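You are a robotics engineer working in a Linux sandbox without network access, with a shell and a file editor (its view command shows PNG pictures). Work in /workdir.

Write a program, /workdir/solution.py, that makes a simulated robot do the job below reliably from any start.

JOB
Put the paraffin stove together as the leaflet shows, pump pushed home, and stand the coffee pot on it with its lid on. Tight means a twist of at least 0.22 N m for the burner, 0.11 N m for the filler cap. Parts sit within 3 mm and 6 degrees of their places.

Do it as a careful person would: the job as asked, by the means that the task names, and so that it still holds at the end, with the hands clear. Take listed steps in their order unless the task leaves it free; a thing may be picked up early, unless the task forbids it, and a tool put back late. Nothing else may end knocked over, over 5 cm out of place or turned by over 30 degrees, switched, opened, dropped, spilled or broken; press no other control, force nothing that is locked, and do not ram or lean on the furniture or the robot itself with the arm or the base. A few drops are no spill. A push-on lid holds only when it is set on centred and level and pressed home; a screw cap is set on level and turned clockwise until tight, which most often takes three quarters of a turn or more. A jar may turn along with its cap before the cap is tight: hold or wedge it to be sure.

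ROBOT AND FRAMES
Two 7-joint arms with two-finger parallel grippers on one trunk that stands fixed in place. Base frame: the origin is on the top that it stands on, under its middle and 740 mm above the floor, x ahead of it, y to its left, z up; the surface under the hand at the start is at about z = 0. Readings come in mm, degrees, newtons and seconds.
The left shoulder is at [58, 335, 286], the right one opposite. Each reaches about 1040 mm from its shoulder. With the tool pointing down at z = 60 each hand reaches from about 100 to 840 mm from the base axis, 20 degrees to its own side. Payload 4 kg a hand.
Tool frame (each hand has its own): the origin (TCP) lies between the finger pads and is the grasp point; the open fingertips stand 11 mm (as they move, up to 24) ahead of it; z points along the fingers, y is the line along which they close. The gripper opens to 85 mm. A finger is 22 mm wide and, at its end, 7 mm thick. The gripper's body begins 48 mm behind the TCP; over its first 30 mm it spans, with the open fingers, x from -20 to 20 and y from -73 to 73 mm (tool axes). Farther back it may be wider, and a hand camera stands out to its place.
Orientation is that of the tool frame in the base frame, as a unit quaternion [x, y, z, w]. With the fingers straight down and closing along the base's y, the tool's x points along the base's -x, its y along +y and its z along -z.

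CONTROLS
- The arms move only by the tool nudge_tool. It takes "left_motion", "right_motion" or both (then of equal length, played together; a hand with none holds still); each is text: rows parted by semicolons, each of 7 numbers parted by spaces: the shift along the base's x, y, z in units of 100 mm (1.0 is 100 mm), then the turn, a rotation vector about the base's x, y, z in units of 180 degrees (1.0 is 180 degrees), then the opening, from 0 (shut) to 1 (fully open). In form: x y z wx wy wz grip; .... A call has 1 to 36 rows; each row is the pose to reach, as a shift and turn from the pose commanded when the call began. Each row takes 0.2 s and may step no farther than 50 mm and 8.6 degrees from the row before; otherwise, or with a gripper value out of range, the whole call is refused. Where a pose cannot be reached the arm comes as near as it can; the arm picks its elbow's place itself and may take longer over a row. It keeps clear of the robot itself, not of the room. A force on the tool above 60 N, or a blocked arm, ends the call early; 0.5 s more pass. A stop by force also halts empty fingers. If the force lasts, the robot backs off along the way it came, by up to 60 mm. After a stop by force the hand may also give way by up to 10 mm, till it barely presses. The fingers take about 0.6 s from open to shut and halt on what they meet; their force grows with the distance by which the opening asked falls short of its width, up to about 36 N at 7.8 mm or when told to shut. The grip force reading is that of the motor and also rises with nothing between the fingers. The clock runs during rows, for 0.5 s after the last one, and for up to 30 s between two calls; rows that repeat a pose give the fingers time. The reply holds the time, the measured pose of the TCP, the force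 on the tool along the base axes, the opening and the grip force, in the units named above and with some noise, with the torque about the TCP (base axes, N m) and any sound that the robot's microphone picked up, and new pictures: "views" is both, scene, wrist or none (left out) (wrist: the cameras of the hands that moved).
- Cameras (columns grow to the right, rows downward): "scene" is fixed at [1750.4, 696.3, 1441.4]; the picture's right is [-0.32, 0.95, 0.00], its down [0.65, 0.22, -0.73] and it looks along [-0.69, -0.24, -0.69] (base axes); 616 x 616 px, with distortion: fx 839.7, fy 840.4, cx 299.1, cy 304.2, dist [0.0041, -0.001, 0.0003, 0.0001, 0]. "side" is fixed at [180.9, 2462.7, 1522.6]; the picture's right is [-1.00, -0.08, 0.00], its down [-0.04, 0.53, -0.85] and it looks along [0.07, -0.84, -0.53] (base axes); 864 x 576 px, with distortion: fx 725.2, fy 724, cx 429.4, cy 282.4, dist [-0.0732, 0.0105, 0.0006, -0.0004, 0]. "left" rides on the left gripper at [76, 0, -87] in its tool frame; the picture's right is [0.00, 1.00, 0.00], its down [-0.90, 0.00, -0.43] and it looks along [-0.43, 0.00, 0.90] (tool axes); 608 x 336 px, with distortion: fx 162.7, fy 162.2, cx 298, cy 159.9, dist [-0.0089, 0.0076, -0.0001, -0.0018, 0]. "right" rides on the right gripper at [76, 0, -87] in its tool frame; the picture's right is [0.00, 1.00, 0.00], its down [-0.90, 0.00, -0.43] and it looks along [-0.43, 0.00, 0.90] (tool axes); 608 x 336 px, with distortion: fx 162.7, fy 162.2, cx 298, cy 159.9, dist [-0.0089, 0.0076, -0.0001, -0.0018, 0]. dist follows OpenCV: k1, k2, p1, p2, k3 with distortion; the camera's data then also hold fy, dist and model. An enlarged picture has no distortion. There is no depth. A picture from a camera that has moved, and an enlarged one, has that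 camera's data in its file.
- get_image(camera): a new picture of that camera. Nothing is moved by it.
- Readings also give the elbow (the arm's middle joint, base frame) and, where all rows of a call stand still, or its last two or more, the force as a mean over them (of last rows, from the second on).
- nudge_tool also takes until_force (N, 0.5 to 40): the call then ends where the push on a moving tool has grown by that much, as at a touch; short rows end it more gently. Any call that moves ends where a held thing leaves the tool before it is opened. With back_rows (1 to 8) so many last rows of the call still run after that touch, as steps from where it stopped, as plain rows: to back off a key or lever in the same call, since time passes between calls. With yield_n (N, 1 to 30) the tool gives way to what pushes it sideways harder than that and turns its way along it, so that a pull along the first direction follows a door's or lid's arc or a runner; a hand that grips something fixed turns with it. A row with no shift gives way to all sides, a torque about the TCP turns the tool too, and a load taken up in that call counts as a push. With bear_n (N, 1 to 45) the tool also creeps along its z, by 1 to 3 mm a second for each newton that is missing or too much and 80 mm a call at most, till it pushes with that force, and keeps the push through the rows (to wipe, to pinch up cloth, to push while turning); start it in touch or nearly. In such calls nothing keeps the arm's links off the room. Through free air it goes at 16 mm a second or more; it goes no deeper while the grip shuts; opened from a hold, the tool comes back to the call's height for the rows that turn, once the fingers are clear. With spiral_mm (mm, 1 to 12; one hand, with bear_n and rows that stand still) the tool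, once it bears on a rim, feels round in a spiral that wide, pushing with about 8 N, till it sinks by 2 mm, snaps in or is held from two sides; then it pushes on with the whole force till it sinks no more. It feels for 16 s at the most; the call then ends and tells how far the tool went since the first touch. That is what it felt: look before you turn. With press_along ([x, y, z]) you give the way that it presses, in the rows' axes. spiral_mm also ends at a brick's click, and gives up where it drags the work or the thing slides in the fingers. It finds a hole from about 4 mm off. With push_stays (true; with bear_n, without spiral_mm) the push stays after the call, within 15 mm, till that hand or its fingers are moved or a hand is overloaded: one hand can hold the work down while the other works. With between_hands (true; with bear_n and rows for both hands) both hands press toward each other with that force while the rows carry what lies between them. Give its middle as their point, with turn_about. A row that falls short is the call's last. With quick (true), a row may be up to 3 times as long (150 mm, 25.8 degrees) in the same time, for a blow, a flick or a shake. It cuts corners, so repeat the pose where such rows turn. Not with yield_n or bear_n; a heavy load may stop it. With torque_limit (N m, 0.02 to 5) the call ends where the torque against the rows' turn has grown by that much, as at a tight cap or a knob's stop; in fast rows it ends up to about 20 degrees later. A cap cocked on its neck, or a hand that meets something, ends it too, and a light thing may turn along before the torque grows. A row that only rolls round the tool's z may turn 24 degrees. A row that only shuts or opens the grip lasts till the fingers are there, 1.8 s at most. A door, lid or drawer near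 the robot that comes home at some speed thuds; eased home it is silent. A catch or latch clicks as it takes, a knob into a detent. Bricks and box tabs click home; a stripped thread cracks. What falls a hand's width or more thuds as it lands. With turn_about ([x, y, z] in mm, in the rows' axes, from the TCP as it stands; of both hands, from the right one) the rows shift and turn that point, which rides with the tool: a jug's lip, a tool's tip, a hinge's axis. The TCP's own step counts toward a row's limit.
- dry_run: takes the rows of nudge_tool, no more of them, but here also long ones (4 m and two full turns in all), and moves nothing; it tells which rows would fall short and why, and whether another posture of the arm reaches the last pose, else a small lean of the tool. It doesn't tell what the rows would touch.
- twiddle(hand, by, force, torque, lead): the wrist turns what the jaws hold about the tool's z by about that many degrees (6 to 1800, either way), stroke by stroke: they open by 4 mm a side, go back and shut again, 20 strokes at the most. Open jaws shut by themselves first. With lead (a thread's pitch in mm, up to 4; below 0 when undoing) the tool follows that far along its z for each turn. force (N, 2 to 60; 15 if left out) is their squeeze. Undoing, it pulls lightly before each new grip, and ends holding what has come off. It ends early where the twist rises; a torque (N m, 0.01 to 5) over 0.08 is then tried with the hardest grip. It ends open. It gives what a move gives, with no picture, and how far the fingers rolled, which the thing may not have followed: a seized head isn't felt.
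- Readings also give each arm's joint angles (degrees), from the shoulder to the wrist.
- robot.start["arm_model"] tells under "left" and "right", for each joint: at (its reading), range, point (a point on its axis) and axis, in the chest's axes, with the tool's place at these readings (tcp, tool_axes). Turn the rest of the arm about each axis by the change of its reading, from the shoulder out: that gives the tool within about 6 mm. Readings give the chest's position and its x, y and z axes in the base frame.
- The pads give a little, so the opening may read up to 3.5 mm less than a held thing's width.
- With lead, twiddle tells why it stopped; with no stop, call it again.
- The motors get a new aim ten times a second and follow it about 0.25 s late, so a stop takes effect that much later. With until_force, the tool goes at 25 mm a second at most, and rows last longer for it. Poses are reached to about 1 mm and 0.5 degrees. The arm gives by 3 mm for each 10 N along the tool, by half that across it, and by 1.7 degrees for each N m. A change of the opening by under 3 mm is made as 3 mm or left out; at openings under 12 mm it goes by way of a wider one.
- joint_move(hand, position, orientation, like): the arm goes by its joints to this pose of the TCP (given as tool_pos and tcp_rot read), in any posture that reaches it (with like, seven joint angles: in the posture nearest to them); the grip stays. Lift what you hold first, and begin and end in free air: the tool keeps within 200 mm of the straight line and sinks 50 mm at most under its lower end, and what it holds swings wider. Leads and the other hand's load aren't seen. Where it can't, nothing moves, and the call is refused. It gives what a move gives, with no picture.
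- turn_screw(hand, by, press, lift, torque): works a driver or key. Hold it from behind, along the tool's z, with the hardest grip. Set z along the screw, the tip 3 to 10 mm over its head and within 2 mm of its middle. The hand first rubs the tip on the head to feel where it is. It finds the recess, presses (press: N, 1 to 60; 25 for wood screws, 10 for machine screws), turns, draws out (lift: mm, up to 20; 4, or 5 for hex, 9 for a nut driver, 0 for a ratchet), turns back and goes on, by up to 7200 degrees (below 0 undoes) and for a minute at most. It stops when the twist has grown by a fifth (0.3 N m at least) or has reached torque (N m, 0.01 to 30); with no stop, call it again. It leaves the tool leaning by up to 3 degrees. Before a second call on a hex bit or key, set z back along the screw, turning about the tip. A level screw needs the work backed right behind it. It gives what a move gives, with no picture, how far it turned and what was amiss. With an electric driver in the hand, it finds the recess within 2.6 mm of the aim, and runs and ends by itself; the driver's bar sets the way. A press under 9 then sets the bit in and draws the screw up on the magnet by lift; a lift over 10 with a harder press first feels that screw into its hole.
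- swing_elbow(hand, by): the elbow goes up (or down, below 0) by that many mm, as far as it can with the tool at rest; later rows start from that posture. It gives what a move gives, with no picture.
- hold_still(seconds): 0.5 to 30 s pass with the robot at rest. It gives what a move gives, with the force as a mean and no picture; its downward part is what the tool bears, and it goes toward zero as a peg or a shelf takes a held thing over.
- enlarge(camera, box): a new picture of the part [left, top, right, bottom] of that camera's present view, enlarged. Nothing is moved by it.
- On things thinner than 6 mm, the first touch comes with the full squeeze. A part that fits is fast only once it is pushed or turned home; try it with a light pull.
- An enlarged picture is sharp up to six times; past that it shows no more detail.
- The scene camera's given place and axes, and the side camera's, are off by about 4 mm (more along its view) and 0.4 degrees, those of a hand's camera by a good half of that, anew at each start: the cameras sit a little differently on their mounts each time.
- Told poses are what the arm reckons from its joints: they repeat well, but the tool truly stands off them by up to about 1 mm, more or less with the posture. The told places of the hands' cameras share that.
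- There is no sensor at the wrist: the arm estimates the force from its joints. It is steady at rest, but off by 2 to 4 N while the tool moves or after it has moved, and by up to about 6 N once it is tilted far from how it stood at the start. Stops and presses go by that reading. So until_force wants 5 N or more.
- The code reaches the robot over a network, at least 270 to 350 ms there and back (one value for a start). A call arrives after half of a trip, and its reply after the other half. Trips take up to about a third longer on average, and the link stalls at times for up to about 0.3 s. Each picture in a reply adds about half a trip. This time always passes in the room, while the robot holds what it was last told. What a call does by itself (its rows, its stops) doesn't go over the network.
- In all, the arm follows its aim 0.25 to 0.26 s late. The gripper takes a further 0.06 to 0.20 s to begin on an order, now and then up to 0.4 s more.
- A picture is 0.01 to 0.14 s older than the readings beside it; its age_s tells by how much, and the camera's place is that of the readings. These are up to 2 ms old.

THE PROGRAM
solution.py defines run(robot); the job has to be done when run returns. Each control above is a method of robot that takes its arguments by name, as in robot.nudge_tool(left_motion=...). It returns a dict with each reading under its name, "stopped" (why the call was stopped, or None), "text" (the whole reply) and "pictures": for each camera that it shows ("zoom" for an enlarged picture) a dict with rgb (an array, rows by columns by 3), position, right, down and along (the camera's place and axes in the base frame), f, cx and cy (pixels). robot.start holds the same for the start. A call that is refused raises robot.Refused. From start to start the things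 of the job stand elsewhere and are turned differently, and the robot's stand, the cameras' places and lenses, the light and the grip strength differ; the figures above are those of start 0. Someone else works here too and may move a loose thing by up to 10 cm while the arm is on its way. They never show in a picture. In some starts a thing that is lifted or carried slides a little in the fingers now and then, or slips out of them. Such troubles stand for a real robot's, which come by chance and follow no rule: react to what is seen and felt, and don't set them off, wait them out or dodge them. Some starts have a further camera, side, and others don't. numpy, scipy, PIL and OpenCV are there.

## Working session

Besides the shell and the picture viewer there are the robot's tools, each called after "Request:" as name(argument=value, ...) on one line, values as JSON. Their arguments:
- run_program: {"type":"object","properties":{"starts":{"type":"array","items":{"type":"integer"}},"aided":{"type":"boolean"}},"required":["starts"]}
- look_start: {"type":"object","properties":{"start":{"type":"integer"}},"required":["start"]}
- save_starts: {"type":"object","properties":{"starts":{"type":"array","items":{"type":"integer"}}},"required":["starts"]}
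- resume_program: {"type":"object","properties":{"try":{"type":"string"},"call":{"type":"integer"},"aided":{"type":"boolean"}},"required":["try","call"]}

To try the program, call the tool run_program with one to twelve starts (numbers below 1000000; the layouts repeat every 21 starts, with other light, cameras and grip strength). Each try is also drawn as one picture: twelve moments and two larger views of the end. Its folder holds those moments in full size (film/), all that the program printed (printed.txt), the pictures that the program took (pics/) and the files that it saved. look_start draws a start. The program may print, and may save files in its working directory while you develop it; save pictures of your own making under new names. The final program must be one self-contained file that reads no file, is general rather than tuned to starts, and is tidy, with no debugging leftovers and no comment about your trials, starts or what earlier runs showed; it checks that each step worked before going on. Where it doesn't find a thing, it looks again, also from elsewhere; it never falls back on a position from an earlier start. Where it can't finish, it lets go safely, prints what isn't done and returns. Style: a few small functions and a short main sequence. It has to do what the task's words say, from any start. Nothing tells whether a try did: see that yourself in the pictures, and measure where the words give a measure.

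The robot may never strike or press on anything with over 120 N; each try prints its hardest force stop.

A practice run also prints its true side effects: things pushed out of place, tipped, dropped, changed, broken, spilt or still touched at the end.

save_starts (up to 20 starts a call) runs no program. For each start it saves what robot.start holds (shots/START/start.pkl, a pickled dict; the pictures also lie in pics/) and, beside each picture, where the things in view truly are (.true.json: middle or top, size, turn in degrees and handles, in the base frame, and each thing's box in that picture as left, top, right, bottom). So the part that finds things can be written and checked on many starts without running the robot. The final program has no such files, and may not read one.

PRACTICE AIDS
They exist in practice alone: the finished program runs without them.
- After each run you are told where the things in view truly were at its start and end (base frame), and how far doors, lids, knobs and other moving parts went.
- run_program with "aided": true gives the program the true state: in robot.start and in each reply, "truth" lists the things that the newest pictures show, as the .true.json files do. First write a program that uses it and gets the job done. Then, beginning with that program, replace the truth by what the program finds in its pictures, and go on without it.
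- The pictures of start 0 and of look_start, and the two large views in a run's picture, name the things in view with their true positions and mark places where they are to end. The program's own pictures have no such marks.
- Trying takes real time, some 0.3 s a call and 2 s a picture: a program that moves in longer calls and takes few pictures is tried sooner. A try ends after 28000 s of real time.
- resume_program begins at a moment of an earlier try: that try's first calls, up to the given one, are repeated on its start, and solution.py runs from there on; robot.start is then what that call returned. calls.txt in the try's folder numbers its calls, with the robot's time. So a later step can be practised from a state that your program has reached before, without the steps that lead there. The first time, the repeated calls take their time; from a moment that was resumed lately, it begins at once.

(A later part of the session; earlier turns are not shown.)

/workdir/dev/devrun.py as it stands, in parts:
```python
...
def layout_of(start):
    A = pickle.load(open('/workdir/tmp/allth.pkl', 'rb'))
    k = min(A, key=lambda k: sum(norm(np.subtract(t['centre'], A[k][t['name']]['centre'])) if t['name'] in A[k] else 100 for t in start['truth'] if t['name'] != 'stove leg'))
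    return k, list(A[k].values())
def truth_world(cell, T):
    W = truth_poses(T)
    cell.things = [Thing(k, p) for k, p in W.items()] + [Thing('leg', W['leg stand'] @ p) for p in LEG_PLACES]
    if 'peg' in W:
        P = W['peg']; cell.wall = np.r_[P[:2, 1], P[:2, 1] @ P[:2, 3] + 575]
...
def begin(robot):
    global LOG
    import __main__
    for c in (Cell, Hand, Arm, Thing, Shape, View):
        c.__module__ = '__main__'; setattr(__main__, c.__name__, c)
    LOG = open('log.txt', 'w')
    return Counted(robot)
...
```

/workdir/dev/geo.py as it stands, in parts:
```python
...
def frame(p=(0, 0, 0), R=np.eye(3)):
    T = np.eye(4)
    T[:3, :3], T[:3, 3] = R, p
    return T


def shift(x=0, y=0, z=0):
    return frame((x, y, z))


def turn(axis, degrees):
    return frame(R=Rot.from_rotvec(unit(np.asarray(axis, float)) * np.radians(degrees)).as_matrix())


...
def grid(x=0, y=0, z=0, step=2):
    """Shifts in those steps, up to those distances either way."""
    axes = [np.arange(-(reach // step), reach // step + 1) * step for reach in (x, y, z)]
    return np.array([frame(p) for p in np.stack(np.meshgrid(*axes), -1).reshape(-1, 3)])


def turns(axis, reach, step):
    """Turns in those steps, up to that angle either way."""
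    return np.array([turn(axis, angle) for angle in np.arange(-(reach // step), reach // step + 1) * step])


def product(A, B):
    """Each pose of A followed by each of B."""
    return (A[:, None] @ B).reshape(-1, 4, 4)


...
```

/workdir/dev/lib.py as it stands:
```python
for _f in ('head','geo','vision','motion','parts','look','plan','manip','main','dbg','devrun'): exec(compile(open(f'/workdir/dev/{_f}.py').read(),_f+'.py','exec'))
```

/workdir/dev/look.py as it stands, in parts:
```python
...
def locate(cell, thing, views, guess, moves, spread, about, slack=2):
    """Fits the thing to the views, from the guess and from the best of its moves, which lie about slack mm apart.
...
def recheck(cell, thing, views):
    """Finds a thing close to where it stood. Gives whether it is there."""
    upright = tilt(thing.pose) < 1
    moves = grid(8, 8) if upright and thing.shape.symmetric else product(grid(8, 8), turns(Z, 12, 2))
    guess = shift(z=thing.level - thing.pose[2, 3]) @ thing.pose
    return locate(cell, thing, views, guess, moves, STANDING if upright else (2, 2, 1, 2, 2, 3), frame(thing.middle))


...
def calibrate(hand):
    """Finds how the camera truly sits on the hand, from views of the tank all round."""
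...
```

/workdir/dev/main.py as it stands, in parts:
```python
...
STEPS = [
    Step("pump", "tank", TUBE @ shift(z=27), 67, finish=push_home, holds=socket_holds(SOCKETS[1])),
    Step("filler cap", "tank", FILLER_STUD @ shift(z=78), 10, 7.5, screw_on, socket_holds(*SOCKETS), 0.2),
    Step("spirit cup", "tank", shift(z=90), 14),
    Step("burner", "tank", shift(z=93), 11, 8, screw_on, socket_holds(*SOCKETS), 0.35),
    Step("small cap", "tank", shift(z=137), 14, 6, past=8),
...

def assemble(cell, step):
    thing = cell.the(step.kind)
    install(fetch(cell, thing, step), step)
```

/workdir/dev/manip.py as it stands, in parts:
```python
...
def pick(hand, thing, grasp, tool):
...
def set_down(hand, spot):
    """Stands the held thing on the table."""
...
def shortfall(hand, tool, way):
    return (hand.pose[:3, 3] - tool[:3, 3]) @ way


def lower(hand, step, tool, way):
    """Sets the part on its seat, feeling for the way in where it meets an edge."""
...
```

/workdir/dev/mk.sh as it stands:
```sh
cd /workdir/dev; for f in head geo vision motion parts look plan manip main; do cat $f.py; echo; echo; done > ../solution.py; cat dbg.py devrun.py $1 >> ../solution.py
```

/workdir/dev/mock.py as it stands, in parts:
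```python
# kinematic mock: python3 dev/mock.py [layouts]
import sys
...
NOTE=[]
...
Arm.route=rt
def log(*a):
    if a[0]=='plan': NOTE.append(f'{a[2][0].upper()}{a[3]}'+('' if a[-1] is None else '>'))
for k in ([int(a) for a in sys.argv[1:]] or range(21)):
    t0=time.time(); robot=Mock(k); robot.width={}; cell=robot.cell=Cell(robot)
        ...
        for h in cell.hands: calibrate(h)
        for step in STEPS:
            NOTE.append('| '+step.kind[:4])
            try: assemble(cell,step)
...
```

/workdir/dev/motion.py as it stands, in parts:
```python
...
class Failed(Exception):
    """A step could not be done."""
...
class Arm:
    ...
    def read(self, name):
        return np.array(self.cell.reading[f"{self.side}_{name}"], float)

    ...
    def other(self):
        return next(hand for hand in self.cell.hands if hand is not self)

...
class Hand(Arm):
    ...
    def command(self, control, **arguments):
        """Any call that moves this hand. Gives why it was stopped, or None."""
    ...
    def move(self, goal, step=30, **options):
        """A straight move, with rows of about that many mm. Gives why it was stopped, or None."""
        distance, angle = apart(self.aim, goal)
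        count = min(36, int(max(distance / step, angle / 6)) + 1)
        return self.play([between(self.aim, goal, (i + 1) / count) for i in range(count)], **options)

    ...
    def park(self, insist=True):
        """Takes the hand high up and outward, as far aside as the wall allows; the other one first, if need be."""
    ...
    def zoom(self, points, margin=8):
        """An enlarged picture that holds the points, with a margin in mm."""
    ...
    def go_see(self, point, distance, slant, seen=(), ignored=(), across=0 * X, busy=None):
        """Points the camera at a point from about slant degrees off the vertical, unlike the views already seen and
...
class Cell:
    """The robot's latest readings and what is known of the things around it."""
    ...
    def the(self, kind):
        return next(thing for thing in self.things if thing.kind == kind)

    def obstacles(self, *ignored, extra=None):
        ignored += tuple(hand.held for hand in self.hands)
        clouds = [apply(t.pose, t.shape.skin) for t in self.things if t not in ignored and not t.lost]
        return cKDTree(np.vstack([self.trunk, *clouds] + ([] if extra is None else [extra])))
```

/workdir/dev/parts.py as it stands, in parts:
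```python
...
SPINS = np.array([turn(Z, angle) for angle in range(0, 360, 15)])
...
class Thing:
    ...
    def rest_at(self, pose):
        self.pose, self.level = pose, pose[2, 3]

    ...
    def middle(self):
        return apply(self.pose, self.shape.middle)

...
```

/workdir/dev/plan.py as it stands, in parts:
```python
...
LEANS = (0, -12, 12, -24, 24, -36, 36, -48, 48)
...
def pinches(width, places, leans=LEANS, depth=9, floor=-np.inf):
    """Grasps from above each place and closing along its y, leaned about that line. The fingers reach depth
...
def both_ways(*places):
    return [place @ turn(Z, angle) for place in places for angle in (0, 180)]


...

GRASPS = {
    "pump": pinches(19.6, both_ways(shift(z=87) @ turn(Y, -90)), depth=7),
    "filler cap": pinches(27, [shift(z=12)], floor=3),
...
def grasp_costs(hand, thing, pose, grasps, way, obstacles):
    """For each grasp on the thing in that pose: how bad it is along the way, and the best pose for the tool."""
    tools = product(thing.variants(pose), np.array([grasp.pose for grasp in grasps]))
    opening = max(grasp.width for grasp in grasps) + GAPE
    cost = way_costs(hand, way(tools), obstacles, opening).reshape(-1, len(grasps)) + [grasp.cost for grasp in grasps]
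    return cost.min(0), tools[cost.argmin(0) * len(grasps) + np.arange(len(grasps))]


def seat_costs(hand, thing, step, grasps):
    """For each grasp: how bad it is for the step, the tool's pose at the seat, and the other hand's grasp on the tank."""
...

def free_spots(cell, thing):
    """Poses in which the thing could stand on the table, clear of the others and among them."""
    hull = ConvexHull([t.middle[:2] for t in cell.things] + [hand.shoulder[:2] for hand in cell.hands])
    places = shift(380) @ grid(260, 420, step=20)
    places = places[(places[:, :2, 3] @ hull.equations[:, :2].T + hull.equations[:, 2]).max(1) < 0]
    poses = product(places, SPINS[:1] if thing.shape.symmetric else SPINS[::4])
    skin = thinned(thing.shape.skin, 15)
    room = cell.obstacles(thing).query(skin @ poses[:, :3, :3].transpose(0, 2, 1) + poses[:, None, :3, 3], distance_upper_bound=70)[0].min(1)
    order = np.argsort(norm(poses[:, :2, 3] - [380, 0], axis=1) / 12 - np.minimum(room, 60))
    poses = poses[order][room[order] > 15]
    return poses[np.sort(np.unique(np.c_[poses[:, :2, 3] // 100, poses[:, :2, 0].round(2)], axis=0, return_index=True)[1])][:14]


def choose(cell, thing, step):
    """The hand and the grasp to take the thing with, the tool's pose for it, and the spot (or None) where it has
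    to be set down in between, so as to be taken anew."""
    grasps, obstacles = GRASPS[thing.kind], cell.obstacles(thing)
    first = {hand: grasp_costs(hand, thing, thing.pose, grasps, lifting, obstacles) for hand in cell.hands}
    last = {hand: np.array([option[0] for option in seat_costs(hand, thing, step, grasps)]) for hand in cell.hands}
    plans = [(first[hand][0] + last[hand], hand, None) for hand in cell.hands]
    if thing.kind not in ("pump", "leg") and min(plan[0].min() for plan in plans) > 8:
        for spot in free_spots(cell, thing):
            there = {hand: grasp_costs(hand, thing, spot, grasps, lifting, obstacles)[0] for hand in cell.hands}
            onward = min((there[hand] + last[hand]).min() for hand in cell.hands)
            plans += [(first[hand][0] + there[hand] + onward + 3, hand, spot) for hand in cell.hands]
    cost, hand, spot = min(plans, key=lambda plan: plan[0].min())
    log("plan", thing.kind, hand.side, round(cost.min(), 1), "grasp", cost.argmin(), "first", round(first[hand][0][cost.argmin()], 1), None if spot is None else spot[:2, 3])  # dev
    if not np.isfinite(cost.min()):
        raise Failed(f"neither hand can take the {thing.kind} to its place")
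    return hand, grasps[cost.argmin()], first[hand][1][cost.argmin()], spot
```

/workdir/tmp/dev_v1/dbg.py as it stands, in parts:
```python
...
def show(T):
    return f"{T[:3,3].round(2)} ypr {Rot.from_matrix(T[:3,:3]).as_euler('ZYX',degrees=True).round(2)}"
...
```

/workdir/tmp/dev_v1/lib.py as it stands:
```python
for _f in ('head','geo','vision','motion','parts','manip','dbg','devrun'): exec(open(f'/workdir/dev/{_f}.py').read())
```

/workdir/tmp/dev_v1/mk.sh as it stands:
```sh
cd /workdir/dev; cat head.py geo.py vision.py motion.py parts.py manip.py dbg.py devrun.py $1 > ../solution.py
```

View /workdir/tmp/m.png

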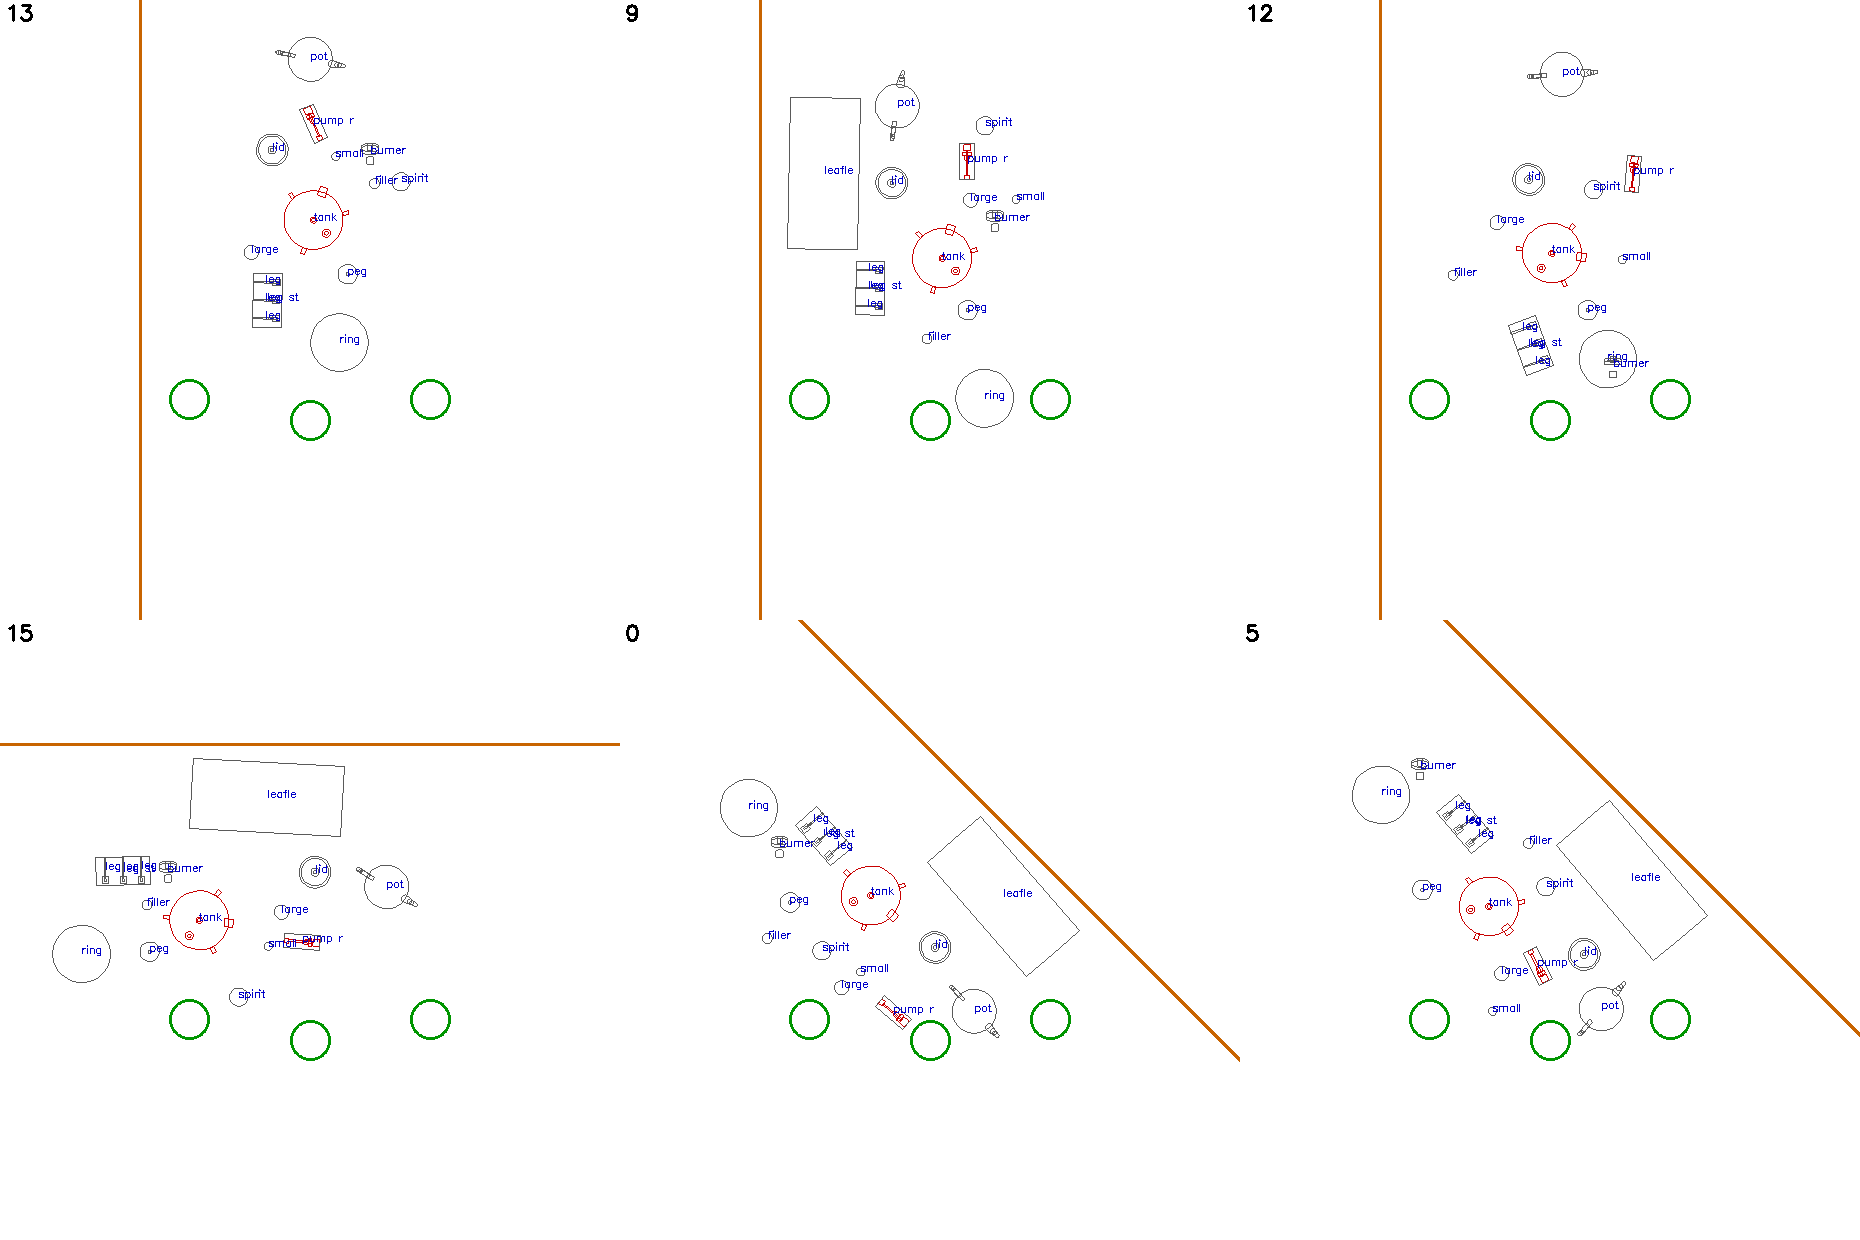

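```bash
cd /workdir; python3 - <<'EOF'
import re
p=open('dev/plan.py').read()
p=p.replace('''GRASPS = {
    "pump"''','''def pot_grasps():
    """By the rim, and from the side by the handle."""
    rim = [turn(Z, angle) @ shift(43, 0, 82) @ turn(Y, -20) @ turn(Z, 90) for angle in (60, 90, 120, 150, 210, 240, 270, 300)]
    handle = [shift(90.3, 0, 57) @ turn(Y, -14.4) @ turn(Z, angle) for angle in range(-90, 91, 15)]
    sideways = [g._replace(pose=g.pose @ turn(Z, angle), cost=6) for g in pinches(10.2, handle, (66, 78)) for angle in (0, 180)]
    return pinches(4.3, both_ways(*rim)) + sideways


GRASPS = {
    "tank": pinches(16.8, shift(z=88) @ SPINS, LEANS[:5], floor=79),
    "pump"''')
p=re.sub(r'    "pot": pinches\(2, .*\n','    "pot": pot_grasps(),\n',p)
p=p.replace('''def free_spots(cell, thing):''','''def free_spots(cell, thing, number):''').replace("SPINS[::4])","SPINS[::3])").replace("return_index=True)[1])][:14]","return_index=True)[1])][:number]")
i=p.index('def choose(')
p=p[:i]+'''def pick_costs(cell, thing, pose):
    return {hand: grasp_costs(hand, thing, pose, GRASPS[thing.kind], lifting, cell.obstacles(thing)) for hand in cell.hands}


def fit_costs(cell, thing, step, grasps):
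    return {hand: np.array([option[0] for option in seat_costs(hand, thing, step, grasps)]) for hand in cell.hands}


def best_plan(thing, first, plans):
    """From (cost of each grasp, hand, spot): the hand, the grasp, the tool's pose for it and the spot."""
    cost, hand, spot = min(plans, key=lambda plan: plan[0].min())
    log("plan", thing.kind, hand.side, round(cost.min(), 1), "grasp", cost.argmin(), "first", round(first[hand][0][cost.argmin()], 1), None if spot is None else show(spot))  # dev
    if not np.isfinite(cost.min()):
        raise Failed(f"neither hand can take the {thing.kind} to its place")
    return hand, GRASPS[thing.kind][cost.argmin()], first[hand][1][cost.argmin()], spot


def choose(cell, thing, step):
    """How to take the thing for the step; the spot is None unless it has to be set down in between and taken anew."""
    first, last = pick_costs(cell, thing, thing.pose), fit_costs(cell, thing, step, GRASPS[thing.kind])
    plans = [(first[hand][0] + last[hand], hand, None) for hand in cell.hands]
    if thing.kind not in ("pump", "leg") and min(plan[0].min() for plan in plans) > 8:
        for spot in free_spots(cell, thing, 16):
            there = pick_costs(cell, thing, spot)
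            onward = min((there[hand][0] + last[hand]).min() for hand in cell.hands)
            plans += [(first[hand][0] + there[hand][0] + onward + 3, hand, spot) for hand in cell.hands]
    return best_plan(thing, first, plans)


def trouble(cell, steps, limit=np.inf):
    """How awkward the steps that take both hands are with the tank where it stands, counted up to the limit."""
    total = 0
    for step in steps:
        if step.holds and total < limit:
            thing = cell.the(step.kind)
            last = fit_costs(cell, thing, step, GRASPS[step.kind][:1 if step.torque else None])
            first = None if step.torque else pick_costs(cell, thing, thing.pose)
            total += min((last[hand] + (first[hand][0] if first else 0)).min() for hand in cell.hands)
    return total


def choose_stand(cell, steps):
    """How to take the tank to a spot that is much handier for the steps, or None."""
    tank, plans, limit = cell.the("tank"), [], trouble(cell, steps) - 4
    log("trouble", round(limit + 4, 1))  # dev
    if limit < 8:
        return None
    here, first = tank.pose, pick_costs(cell, tank, tank.pose)
    for spot in free_spots(cell, tank, 48):
        tank.pose = spot
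        onward, there = trouble(cell, steps, limit), pick_costs(cell, tank, spot)
        for hand in cell.hands:
            if (cost := first[hand][0] + there[hand][0] + onward).min() < limit:
                plans, limit = [(cost, hand, spot)], cost.min()
    tank.pose = here
    return best_plan(tank, first, plans) if plans else None
'''
open('dev/plan.py','w').write(p)
m=open('dev/main.py').read()
m=m.replace('''def assemble(cell, step):''','''def make_room(cell):
    """Moves the tank where both hands can't work well on it as it stands."""
    if plan := choose_stand(cell, STEPS):
        hand, grasp, tool, spot = plan
        pick(hand, cell.the("tank"), grasp, tool)
        set_down(hand, spot)


def assemble(cell, step):''')
open('dev/main.py','w').write(m)
k=open('dev/mock.py').read()
k=k.replace("        for step in STEPS:\n","        make_room(cell)\n        for step in STEPS:\n").replace("def log(*a):\n","def log(*a):\n    if a[0]=='trouble': NOTE.append(f'T{a[1]}')\n")
open('dev/mock.py','w').write(k)
EOF
(python3 dev/mock.py 17 13 2 4 8 12 9 > tmp/mock_a.txt 2>&1 &) ; python3 dev/mock.py 18 20 15 0 14 1 > tmp/mock_b.txt 2>&1; sleep 20; cat tmp/mock_a.txt tmp/mock_b.txt | cut -c1-400
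```

```text
Still running in the background as job /tmp/bash_jobs.1000/07a25349fa26 (pid 4063).
```

```bash
cd /workdir; cat tmp/mock_a.txt tmp/mock_b.txt | cut -c1-420; ps aux | grep mock | head
```

```text
17 79s 169 Tinf L8.8> | pump L3.2 [45,0.6] [45,0.5] | fill R2.7 [65,0.0] [65,0.0] | spir L0.5 [65,0.2] | burn L11.8> R2.9 [65,0.2] [55,0.6] | smal R1.2 [65,0.0] | larg L0.6 [65,0.2] | leg R0.4 [45,0.7] | leg R0.4 [55,0.0] | leg R0.9 [55,0.2] | ring R0.5 [75,0.3] | pot R0.7 [75,0.0] | lid L0.5 [65,0.2]
13 71s 156 T12.8 | pump L9.1 [55,0.1] [55,0.1] | fill R2.0 [65,0.3] [65,0.3] | spir R0.5 [65,0.2] | burn R26.1> L2.1 [55,0.0] [65,0.0] | smal R1.7 [65,0.0] | larg R0.7 [65,0.3] | leg L0.7 [55,0.4] | leg R0.4 [55,0.0] | leg R0.3 [55,0.2] | ring L0.5 [75,0.6] | pot L19.7 [75,0.3] | lid L1.1 [65,0.4]
2 96s 156 Tinf L6.1> | pump L2.0 [55,0.0] [55,0.0] | fill R2.0 [65,0.0] [65,0.0] | spir R1.3 [75,0.5] | burn L9.2> L2.3 [55,0.0] [65,0.2] | smal L1.0 [45,0.2] | larg L0.6 [65,0.2] | leg L1.0 [55,0.5] | leg R0.4 [55,0.0] | leg L0.6 [55,0.2] | ring L0.5 [45,0.4] | pot L0.7 [75,0.0] | lid L0.5 [65,0.0]
4 145s 161 Tinf L5.9> | pump L1.8 [65,0.0] [65,0.0] | fill R2.2 [65,0.0] [65,0.0] | spir R0.5 [65,0.6] | burn L9.3> R2.1 [55,0.0] [55,0.6] | smal L1.7 [65,0.1] | larg L0.6 [65,0.0] | leg R0.4 [55,0.6] | leg R0.4 [55,0.2] | leg L0.3 [55,0.4] | ring L0.5 [45,0.4] | pot L0.7 [75,0.3] | lid L1.1 [65,0.3]
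8 119s 169 Tinf R7.9> | pump L3.1 [35,0.0] [35,0.1] | fill L5.9> R2.4 [65,0.0] [65,0.0] | spir R1.0 [75,0.5] | burn L9.4> R2.6 [55,0.0] [65,0.0] | smal L1.7 [65,0.0] | larg L1.3 [45,0.3] | leg L0.4 [55,0.0] | leg L2.0 [55,0.3] | leg L0.7 [55,0.0] | ring L0.5 [45,0.0] | pot L0.7 [75,0.8] | lid R0.5 [65,0.0]
12 58s 162 T5.4 | pump R2.0 [65,0.1] [65,0.1] | fill L2.8 [65,0.1] [65,0.1] | spir R0.5 [65,0.1] | burn L11.1> R1.9 [55,0.7] [55,0.5] | smal R1.0 [65,0.1] | larg L0.6 [65,0.1] | leg L0.4 [55,0.1] | leg L0.4 [55,0.5] | leg L0.3 [55,0.1] | ring L0.5 [55,0.3] | pot R15.6> L0.7 [75,0.1] | lid L0.5 [65,0.3]
9 55s 146 T7.2 | pump R3.5 [55,0.1] [55,0.1] | fill R2.4 [65,0.0] [65,0.0] | spir R2.4 [65,0.5] | burn R14.3> L2.1 [55,0.0] [65,0.0] | smal R1.0 [65,0.0] | larg R0.6 [65,0.0] | leg L0.4 [55,0.2] | leg L0.4 [55,0.2] | leg L0.3 [55,0.4] | ring L0.5 [55,0.0] | pot L7.9> L0.7 [75,0.0] | lid L0.5 [65,0.0]
18 113s 162 Tinf L7.0> | pump L1.8 [55,0.4] [45,0.4] | fill R2.2 [45,0.4] [35,0.3] | spir L1.1 [65,0.1] | burn R12.7> R2.9 [55,0.0] [65,0.0] | smal L1.0 [65,0.2] | larg L0.7 [65,0.2] | leg L1.4 [55,0.1] | leg R0.4 [55,0.2] | leg L2.8 [55,0.0] | ring L0.5 [75,0.5] | pot L4.7> L0.7 [75,0.5] | lid L1.1 [65,0.3]
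20 82s 152 Tinf L6.0> | pump L2.0 [55,0.4] [45,0.4] | fill R2.2 [65,0.2] [65,0.2] | spir L0.5 [65,0.0] | burn R10.4> R2.1 [55,0.0] [65,0.2] | smal L1.0 [65,0.2] | larg L0.6 [65,0.0] | leg L0.5 [55,0.0] | leg L0.4 [55,0.0] | leg L0.8 [55,0.0] | ring L0.5 [75,0.7] | pot L1.3 [75,0.1] | lid L0.6 [65,0.2]
15 111s 166 Tinf L6.5> | pump R2.1 [35,0.4] [65,0.5] | fill L3.1 [65,0.0] [65,0.0] | spir R0.9 [65,0.2] | burn L10.9> L1.9 [55,0.0] [35,0.0] | smal L1.7 [65,0.1] | larg L0.8 [65,0.0] | leg L0.6 [55,0.0] | leg L0.6 [55,0.2] | leg L0.3 [55,0.2] | ring L0.6 [75,0.0] | pot L0.7 [75,0.2] | lid L0.5 [65,0.5]
0 135s 158 T13.0 L6.7> | pump R2.7 [55,0.1] [55,0.1] | fill L6.4> L2.0 [65,0.0] [65,0.0] | spir R0.5 [65,0.0] | burn L15.2> L2.1 [55,0.0] [65,0.0] | smal R1.1 [65,0.0] | larg R1.2 [65,0.0] | leg L0.4 [55,0.0] | leg L0.8 [55,0.2] | leg L0.3 [35,0.3] | ring L0.5 [55,0.0] | pot L0.7 [75,0.3] | lid L0.5 [65,0.0]
14 131s 156 T12.1 R6.2> | pump L2.3 [35,0.1] [35,0.1] | fill R7.6 [55,0.7] [55,0.6] | spir R0.5 [65,0.0] | burn L8.5> L2.0 [45,0.7] [55,0.6] | smal L1.0 [65,0.0] | larg L0.6 [75,0.5] | leg L1.0 [55,0.6] | leg L1.2 [55,0.0] | leg L0.3 [55,0.0] | ring L0.5 [75,0.7] | pot L0.7 [75,0.5] | lid R0.5 [65,0.2]
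1 79s 150 T10.4 | pump R2.8 [65,0.3] [75,0.4] | fill L5.1 [45,0.5] [35,0.4] | spir R1.1 [NO VIEW] [35,0.1] | burn L9.5> L3.1 [45,0.6] [55,0.7] | smal R1.3 [65,0.0] | larg R0.6 [75,0.8] | leg L0.4 [55,0.0] | leg L1.1 [55,0.0] | leg L1.6 [45,0.5] | ring L1.8 [75,0.5] | pot L0.7 [75,0.3] | lid L0.5 [65,0.0]
agent     4098  0.0  0.0   4320  2672 ?        S    01:08   0:00 grep mock
```

```bash
cd /workdir
cat > dev/e7.py <<'EOF'
def find_burner(cell):
    burner = cell.the('burner'); views = []
    hand = min(cell.hands, key=lambda h: abs(norm(h.shoulder[:2] - burner.middle[:2]) - 450)); hand.other.park()
    for slant in (10, 40):
        if hand.go_see(burner.middle, 230, slant, views, [burner]): views.append(hand.zoom(burner.corners, 20))
    c = frame(burner.middle)
    locate(cell, burner, views, burner.pose, product(grid(6, 6, 4), turns(Z, 180, 5)), (3, 3, 2, 3, 3, 5), c)
    burner.rest_at(burner.pose)
def relay(cell, thing):
    first = pick_costs(cell, thing, thing.pose); plans = []
    for spot in free_spots(cell, thing, 16):
        there = pick_costs(cell, thing, spot)
        plans += [(first[hand][0] + there[hand][0], hand, spot) for hand in cell.hands]
    hand, grasp, tool, spot = best_plan(thing, first, plans)
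    pick(hand, thing, grasp, tool); hand.command('hold_still', seconds=1) ; log(hand.read('contact_force'), hand.read('ft_torque'))
    set_down(hand, spot); recheck(cell, thing, [hand.zoom(thing.corners, 12)])
def press_test(hand, step, tool, way):
    lower(hand, step, tool, way)
    for _ in range(5):
        hand.move(frame(-2 * way) @ hand.aim, 1)
        log("   pressed", round(shortfall(hand, tool, way), 2), hand.read("contact_force"))
    hand.move(tool)
def run(robot):
    global LAX
    LAX = True
    robot = begin(robot); cell = Cell(robot)
    k, T = layout_of(robot.start); truth_world(cell, T)
    for h in cell.hands: calibrate(h)
    find_burner(cell)
    for f in (lambda: make_room(cell), lambda: relay(cell, cell.the('burner')), lambda: relay(cell, cell.the('pot')), lambda: assemble(cell, STEPS[-1]._replace(finish=press_test))):
        log('######')
        try: f()
        except Failed as e:
            print('FAILED', e); log('FAILED', e)
            if any(h.held for h in cell.hands): return
    for h in cell.hands: h.park()
EOF
sh dev/mk.sh e7.py
```

```text
(no output)
```

Request:
run_program(starts=[13,17,4], aided=true)

```text
start 13: the program ran to its end; ended at 191 s after 58 calls; force stops 0; side effects: stove pot is still touched; picture: runs/020_start13/film.png
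truly, at the start (base frame, mm): stove tank middle [553.0, -9.0, 52.0], turned -18.0 degrees; pump plunger middle [823.0, -10.0, 20.0], turned 113.0 degrees; spirit cup middle [662.0, -253.0, 7.0], turned -145.0 degrees; small burner cap middle [732.0, -72.0, 10.0], turned 142.0 degrees; large burner cap middle [465.0, 163.0, 14.0], turned -70.0 degrees; stove leg middle [382.0, 123.0, 99.0], turned -91.0 degrees; stove leg middle [332.0, 124.0, 99.0], turned -91.0 degrees; stove leg middle [282.0, 125.0, 99.0], turned -91.0 degrees; pot ring middle [215.0, -82.0, 5.0], turned -93.0 degrees; copper coffee pot middle [1002.0, -1.0, 46.0], turned 78.0 degrees; coffee pot lid middle [750.0, 105.0, 21.0], turned -6.0 degrees; filler cap middle [657.0, -179.0, 9.0], turned -165.0 degrees; burner middle [740.0, -167.0, 20.0], turned -4.0 degrees; leg stand middle [332.0, 118.0, 23.0], turned -1.0 degrees; burner peg middle [405.0, -105.0, 12.0], turned 0.0 degrees
truly, at the end (base frame, mm): stove tank middle [553.0, -9.0, 52.0], turned -18.0 degrees; pump plunger middle [823.0, -10.0, 20.0], turned 112.0 degrees; spirit cup middle [662.0, -253.0, 7.0], turned -145.0 degrees; small burner cap middle [732.0, -72.0, 10.0], turned 142.0 degrees; large burner cap middle [465.0, 163.0, 14.0], turned -70.0 degrees; stove leg middle [382.0, 123.0, 99.0], turned -91.0 degrees; stove leg middle [332.0, 124.0, 99.0], turned -91.0 degrees; stove leg middle [282.0, 125.0, 99.0], turned -91.0 degrees; pot ring middle [215.0, -82.0, 5.0], turned -93.0 degrees; copper coffee pot middle [996.0, 5.0, 55.0], turned 78.0 degrees; coffee pot lid middle [750.0, 105.0, 21.0], turned -6.0 degrees; filler cap middle [657.0, -179.0, 9.0], turned -165.0 degrees; burner middle [359.0, -22.0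, 29.0], turned -88.0 degrees; pump rest middle [821.0, -9.0, 11.0], turned 22.0 degrees; stove leaflet middle [809.0, 304.0, 133.0], turned -9.0 degrees
FAILED the left hand was stopped on its way

start 17: the program ran to its end; ended at 242 s after 80 calls; force stops 0; side effects: stove lid is still touched; picture: runs/020_start17/film.png
truly, at the start (base frame, mm): stove tank middle [171.0, -87.0, 52.0], turned -179.0 degrees; pump plunger middle [176.0, -265.0, 20.0], turned -6.0 degrees; spirit cup middle [443.0, -84.0, 7.0], turned -35.0 degrees; small burner cap middle [443.0, -321.0, 10.0], turned -91.0 degrees; large burner cap middle [271.0, -272.0, 14.0], turned -142.0 degrees; stove leg middle [346.0, 62.0, 99.0], turned 147.0 degrees; stove leg middle [373.0, 104.0, 99.0], turned 147.0 degrees; stove leg middle [400.0, 147.0, 99.0], turned 147.0 degrees; pot ring middle [286.0, 324.0, 5.0], turned 106.0 degrees; copper coffee pot middle [346.0, -520.0, 46.0], turned 124.0 degrees; coffee pot lid middle [392.0, -209.0, 21.0], turned 153.0 degrees; filler cap middle [204.0, 159.0, 9.0], turned 144.0 degrees; burner middle [412.0, -37.0, 20.0], turned -97.0 degrees; leg stand middle [368.0, 108.0, 23.0], turned -123.0 degrees; stove leaflet middle [618.0, -319.0, 133.0], turned -91.0 degrees
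truly, at the end (base frame, mm): stove tank middle [166.0, -91.0, 52.0], turned 170.0 degrees; pump plunger middle [176.0, -265.0, 20.0], turned -6.0 degrees; spirit cup middle [443.0, -84.0, 7.0], turned -35.0 degrees; small burner cap middle [443.0, -321.0, 10.0], turned -91.0 degrees; large burner cap middle [271.0, -272.0, 14.0], turned -142.0 degrees; stove leg middle [346.0, 62.0, 99.0], turned 147.0 degrees; stove leg middle [373.0, 104.0, 99.0], turned 147.0 degrees; stove leg middle [400.0, 147.0, 99.0], turned 147.0 degrees; pot ring middle [286.0, 324.0, 5.0], turned 106.0 degrees; copper coffee pot middle [326.0, -532.0, 46.0], turned 125.0 degrees; coffee pot lid middle [346.0, -520.0, 151.0], turned -131.0 degrees; filler cap middle [204.0, 159.0, 9.0], turned 144.0 degrees; burner middle [180.0, -126.0, 102.0], turned -62.0 degrees; pump rest middle [177.0, -264.0, 11.0], turned -97.0 degrees; stove leaflet middle [618.0, -319.0, 133.0], turned -91.0 degrees
FAILED the tank slipped out of the fingers
FAILED the burner slipped out of the fingers
FAILED the pot slipped out of the fingers
FAILED the pot is not where it was

start 4: the program ran to its end; ended at 226 s after 82 calls; force stops 0; side effects: stove lid is still touched; picture: runs/020_start4/film.png
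truly, at the start (base frame, mm): stove tank middle [510.0, 225.0, 52.0], turned 137.0 degrees; pump plunger middle [628.0, 360.0, 20.0], turned 132.0 degrees; spirit cup middle [202.0, 266.0, 7.0], turned -6.0 degrees; small burner cap middle [763.0, 314.0, 10.0], turned 103.0 degrees; large burner cap middle [618.0, 133.0, 14.0], turned 63.0 degrees; stove leg middle [213.0, 92.0, 99.0], turned -36.0 degrees; stove leg middle [183.0, 52.0, 99.0], turned -36.0 degrees; stove leg middle [154.0, 11.0, 99.0], turned -36.0 degrees; pot ring middle [269.0, -177.0, 5.0], turned -17.0 degrees; copper coffee pot middle [612.0, 560.0, 46.0], turned 88.0 degrees; coffee pot lid middle [375.0, 378.0, 21.0], turned -19.0 degrees; filler cap middle [67.0, 82.0, 9.0], turned 92.0 degrees; burner middle [236.0, -148.0, 30.0], turned 86.0 degrees; burner peg middle [361.0, 71.0, 12.0], turned 45.0 degrees; stove leaflet middle [284.0, 596.0, 133.0], turned 46.0 degrees; leg stand middle [188.0, 49.0, 23.0], turned 54.0 degrees
truly, at the end (base frame, mm): stove tank middle [510.0, 225.0, 52.0], turned 137.0 degrees; pump plunger middle [628.0, 360.0, 20.0], turned 132.0 degrees; spirit cup middle [202.0, 266.0, 7.0], turned -6.0 degrees; small burner cap middle [763.0, 314.0, 10.0], turned 103.0 degrees; large burner cap middle [618.0, 133.0, 14.0], turned 63.0 degrees; stove leg middle [213.0, 92.0, 99.0], turned -36.0 degrees; stove leg middle [183.0, 52.0, 99.0], turned -36.0 degrees; stove leg middle [154.0, 11.0, 99.0], turned -36.0 degrees; pot ring middle [269.0, -177.0, 5.0], turned -17.0 degrees; copper coffee pot middle [657.0, 594.0, 46.0], turned 80.0 degrees; coffee pot lid middle [612.0, 559.0, 152.0], turned -2.0 degrees; filler cap middle [67.0, 82.0, 9.0], turned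 92.0 degrees; burner middle [380.0, -39.0, 29.0], turned -42.0 degrees; pump rest middle [626.0, 360.0, 11.0], turned 41.0 degrees; stove leaflet middle [284.0, 596.0, 133.0], turned 46.0 degrees
FAILED the pot slipped out of the fingers
FAILED the pot is not where it was
```

```bash
cd /workdir; grep -v enlarge runs/020_start17/log.txt | sed 's/ypr//g; s/  */ /g; s/\[ /[/g; s/ \]/]/g' | sed -n '14,200p' | cut -c1-330
```

```text
#19 t=63.7 joint_move R p=[145.3, -80.1, 250.8] F=[2.1, 3.1, 0.4] T=[-0.33, 0.67, -0.09] w=85.3 q=[80, 0, -8, 120, 16, 64, 69] 
#21 t=68.1 joint_move R p=[236.8, -125.2, 237.4] F=[-1.0, 1.1, 0.5] T=[0.06, -0.05, 0.13] w=85.3 q=[39, 4, 6, 118, -15, 65, 124] 
 mount [-0.95 -1.23 1.08] [-0.79 0.47 0.05] tank [168.36 -87.03 0.] [-178.67 0. -0.] 0.55 4
#23 t=71.5 joint_move R p=[435.3, -43.3, 161.4] F=[1.6, 0.6, 0.3] T=[-0.18, 0.59, -0.01] w=85.3 q=[38, 29, -2, 97, 6, 51, 121] 
#25 t=79.0 joint_move R p=[429.9, -18.3, 161.5] F=[1.8, 1.3, -0.5] T=[-0.37, 0.36, -0.01] w=85.3 q=[41, 50, 0, 62, 2, 94, 4] 
 located burner 0.58 [423.18 -62.14 10.2] [104.89 70.08 -8.58] moved [13.04 -25.14 36.15] [21.1 23.82 -105.52] [0.17 0.58 0.58 0.58]
######
trouble inf
plan tank left 8.8 grasp 15 first 0.1 [220. -60. 0.] [-45. 0. 0.]
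#27 t=110.9 joint_move R p=[431.6, -20.1, 230.4] F=[1.2, 3.3, -1.5] T=[-0.39, 0.39, -0.05] w=85.3 q=[41, 47, 0, 55, 2, 103, 4] 
#28 t=113.7 joint_move R p=[524.4, -277.1, 368.8] F=[0.8, 2.3, -1.4] T=[-0.35, 0.48, -0.08] w=85.3 q=[7, 30, 1, 56, 1, 104, 3] 
#29 t=116.1 joint_move R p=[428.3, -516.3, 493.3] F=[2.5, 2.6, -0.7] T=[-0.24, 0.87, 0.04] w=85.3 q=[-26, 12, 2, 58, 0, 104, 2] 
#30 t=118.7 joint_move R p=[223.0, -613.3, 594.5] F=[2.8, 3.4, -0.2] T=[-0.62, 0.45, -0.15] w=85.3 q=[-55, -5, 4, 60, 1, 105, 0] 
#31 t=121.8 joint_move L p=[461.7, 433.2, 466.1] F=[0.9, -1.4, -0.7] T=[0.21, 0.0, 0.28] w=85.3 q=[-12, 5, 2, 74, 1, 88, -41] 
#32 t=124.8 joint_move L p=[447.8, 101.1, 318.6] F=[1.9, 0.6, -0.9] T=[0.0, 0.18, 0.29] w=85.3 q=[32, 15, 1, 88, 1, 71, -81] 
#33 t=127.9 joint_move L p=[167.7, -87.4, 172.9] F=[2.2, -0.4, -0.2] T=[0.19, 0.26, 0.14] w=85.3 q=[74, 25, -1, 101, 1, 54, -123] 
 located tank 0.66 [168.15 -86.9 0.09] [-179.05 0. -0.] moved [0.21 -0.14 0.09] [-0.38 0. 0.] [0.66 0.66 0.66 0.47]
#35 t=130.5 nudge_tool L p=[168.0, -87.1, 133.3] F=[-0.3, -1.0, -3.6] T=[0.24, -0.09, 0.17] w=37.1 
#36 t=132.5 nudge_tool {'until_force': 12} L p=[168.1, -86.8, 102.9] F=[1.0, -0.8, -1.3] T=[0.17, 0.15, 0.17] w=37.1 
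#37 t=133.7 nudge_tool L p=[168.2, -87.0, 103.1] F=[1.7, -0.4, -0.7] T=[0.04, 0.22, 0.2] w=18.0 
#38 t=135.8 nudge_tool L p=[168.2, -86.4, 162.9] F=[0.8, -1.6, -6.8] T=[0.29, 0.03, 0.06] w=18.0 
#39 t=137.9 joint_move L p=[172.3, -102.9, 247.6] F=[1.3, -1.8, 0.3] T=[0.25, 0.2, 0.07] w=0.0 q=[75, 21, -1, 92, 0, 66, -122] heard: thud | stopped (left hand): the held thing left the tool; the commanded pose is now the measured one
FAILED the tank slipped out of the fingers
######
plan burner right 14.7 grasp 9 first 6.6 [180. -120. 0.] [0. 0. 0.]
#40 t=146.5 joint_move L p=[444.2, 107.2, 371.0] F=[-0.2, -1.5, -2.4] T=[0.17, -0.14, 0.1] w=0.0 q=[30, 12, 0, 81, 0, 79, -80] 
#41 t=149.5 joint_move L p=[449.0, 434.4, 490.5] F=[-0.6, -1.1, -1.2] T=[0.2, -0.37, 0.16] w=0.0 q=[-12, 4, 4, 70, -1, 92, -40] 
#42 t=152.6 joint_move L p=[223.0, 612.4, 594.8] F=[0.4, -0.7, -3.1] T=[0.37, -0.06, 0.37] w=0.0 q=[-57, -5, 3, 60, 0, 105, 0] 
#43 t=153.8 joint_move R p=[222.3, -612.3, 594.6] F=[2.2, 2.3, 0.3] T=[-0.4, 0.31, -0.09] w=85.3 q=[-55, -5, 4, 60, 1, 105, 0] 
#44 t=156.6 joint_move R p=[433.6, -514.3, 496.4] F=[1.9, 1.3, 0.7] T=[-0.21, 0.7, -0.03] w=85.3 q=[-26, 13, -1, 56, 2, 106, -33] 
#45 t=159.3 joint_move R p=[531.9, -263.6, 371.9] F=[2.2, 0.2, 1.4] T=[0.15, 0.47, -0.04] w=85.3 q=[8, 32, -2, 53, 4, 106, -66] 
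#46 t=161.9 joint_move R p=[428.8, 4.1, 229.8] F=[3.7, 1.6, -1.1] T=[-0.06, 0.63, -0.17] w=85.3 q=[44, 50, 1, 49, 3, 107, -98] 
#47 t=163.8 joint_move R p=[429.3, 3.4, 98.1] F=[0.0, 2.3, 1.2] T=[-0.24, 0.03, 0.18] w=85.3 q=[45, 57, 1, 60, 3, 90, -99] 
 located burner 0.67 [423.05 -62.34 10.] [103.77 70.12 -9.67] moved [0.13 0.21 -0.19] [-0.37 0.1 -0.04] [0.67 0.67 0.46 0.64]
#49 t=165.8 nudge_tool R p=[418.5, -10.6, 62.3] F=[0.6, 2.8, 0.8] T=[-0.33, 0.11, 0.15] w=67.3 
#50 t=167.8 nudge_tool {'until_force': 12} R p=[410.0, -21.2, 34.9] F=[1.2, 2.5, 2.4] T=[-0.22, 0.21, 0.0] w=67.3 
#51 t=169.7 nudge_tool R p=[410.1, -21.1, 35.3] F=[1.1, 2.6, 2.4] T=[-0.24, 0.2, 0.0] w=47.3 
#52 t=172.0 nudge_tool R p=[410.0, -20.9, 95.3] F=[0.9, 2.3, -1.8] T=[-0.39, 0.29, -0.01] w=47.3 
#53 t=173.8 hold_still {'seconds': 1} 
[0.9 2.5 -1.6] [-0.41 0.3 -0.01]
#54 t=175.3 joint_move R p=[410.3, -22.1, 160.5] F=[1.3, 3.5, -3.4] T=[-0.6, 0.33, 0.1] w=47.3 q=[45, 48, 2, 66, 3, 92, -98] 
#55 t=180.7 joint_move R p=[191.0, -122.8, 160.1] F=[1.3, 1.0, -3.7] T=[0.17, 0.58, 0.29] w=47.3 q=[19, 42, 0, 113, -30, 82, -14] 
#56 t=182.0 joint_move R p=[190.4, -123.1, 113.2] F=[1.3, -1.2, 12.6] T=[0.02, 0.13, 0.28] w=46.2 q=[19, 49, 0, 113, -30, 76, -10] 
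#57 t=183.5 nudge_tool R p=[192.5, -120.9, 95.5] F=[4.9, 0.7, 6.6] T=[0.23, 0.31, 0.25] w=26.9 stopped in row 2 (right hand): the held thing left the tool; the commanded pose is now the measured one
FAILED the burner slipped out of the fingers
######
plan pot right 0.7 grasp 27 first 0.3 [260. -60. 0.] [135. 0. 0.]
#58 t=195.8 nudge_tool R p=[192.6, -120.9, 95.4] F=[1.2, 1.4, -0.2] T=[0.02, 0.26, 0.25] w=85.3 
#59 t=199.3 joint_move R p=[334.7, -527.7, 162.1] F=[1.3, 3.7, -0.2] T=[-0.55, 0.42, 0.16] w=85.3 q=[-20, 23, 2, 112, 18, 58, -46] 
 located pot 0.56 [346.16 -519.42 -0.97] [124.72 -0. -0.] moved [0.39 -0.45 -0.97] [0.72 -0. -0.] [0.56 0.56 0.56 0.4]
#61 t=201.7 nudge_tool R p=[323.5, -535.3, 123.7] F=[1.3, 3.4, 2.2] T=[-0.37, 0.29, 0.12] w=24.1 
#62 t=203.8 nudge_tool {'until_force': 12} R p=[315.1, -540.9, 95.5] F=[1.5, 4.2, 1.1] T=[-0.54, 0.31, 0.11] w=24.1 
#63 t=205.2 nudge_tool R p=[314.9, -541.2, 95.3] F=[1.0, 3.9, 0.9] T=[-0.69, 0.25, 0.11] w=3.7 
#64 t=207.2 nudge_tool R p=[315.1, -540.9, 153.7] F=[0.9, 2.3, -1.3] T=[-0.51, 0.25, 0.06] w=0.0 stopped in row 7 (right hand): the held thing left the tool; the commanded pose is now the measured one
FAILED the pot slipped out of the fingers
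######
plan lid right 0.6 grasp 0 first 0.4 None
#65 t=210.1 nudge_tool R p=[315.1, -540.9, 153.6] F=[1.0, 2.5, -1.4] T=[-0.55, 0.26, 0.06] w=84.7 
#66 t=212.9 joint_move R p=[392.2, -210.0, 120.3] F=[1.7, -0.9, 0.6] T=[0.12, 0.55, -0.05] w=84.7 q=[20, 22, 0, 119, 0, 39, -32] 
 located lid 0.82 [391.88 -209.54 0.1] [152.84 0. -0.] moved [0.31 -0.36 0.1] [-0.16 0. -0.] [0.82 0.82 0.16 0.82]
#68 t=215.4 nudge_tool R p=[392.1, -209.4, 79.9] F=[3.0, 1.5, 0.2] T=[-0.12, 0.82, 0.04] w=41.5 
#69 t=217.4 nudge_tool {'until_force': 12} R p=[391.7, -209.8, 49.9] F=[0.6, 0.9, 0.3] T=[0.0, 0.31, 0.02] w=41.5 
#70 t=219.3 nudge_tool R p=[391.7, -209.9, 50.1] F=[0.6, 0.8, 0.4] T=[0.03, 0.29, 0.03] w=21.8 
#71 t=221.5 nudge_tool R p=[391.6, -209.6, 110.5] F=[0.7, 2.4, -1.6] T=[-0.27, 0.43, -0.05] w=21.8 
#72 t=225.9 joint_move R p=[407.2, -372.5, 145.4] F=[1.2, 2.1, -1.6] T=[-0.28, 0.56, -0.11] w=21.8 q=[-9, 19, -2, 118, 1, 43, 33] 
#73 t=230.2 joint_move R p=[346.2, -520.1, 180.7] F=[1.8, 3.5, 0.3] T=[-0.6, 0.52, -0.06] w=21.8 q=[-34, 14, -1, 116, 0, 50, 98] 
#74 t=233.5 joint_move L p=[521.5, 605.6, 524.1] F=[-0.4, -1.9, -2.0] T=[0.39, -0.36, 0.27] w=0.0 q=[-12, 11, 1, 69, 33, 75, 23] 
#75 t=236.6 joint_move L p=[744.0, 124.2, 441.1] F=[0.9, -1.3, -0.6] T=[0.21, -0.11, 0.42] w=0.0 q=[34, 28, 1, 77, 66, 46, 46] 
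#76 t=240.3 joint_move L p=[285.6, -415.1, 214.6] F=[-0.5, -1.4, -0.7] T=[0.21, -0.17, 0.21] w=0.0 q=[79, 44, -1, 85, 98, 17, 70] 
 located pot 0.15 [337.88 -527.19 0.25] [134.1 -0.07 -0.23] moved [-1.88 11.78 0.3] [9.31 -0.04 0.01] [0.06 0.15 0.13 0.13]
FAILED the pot is not where it was
```

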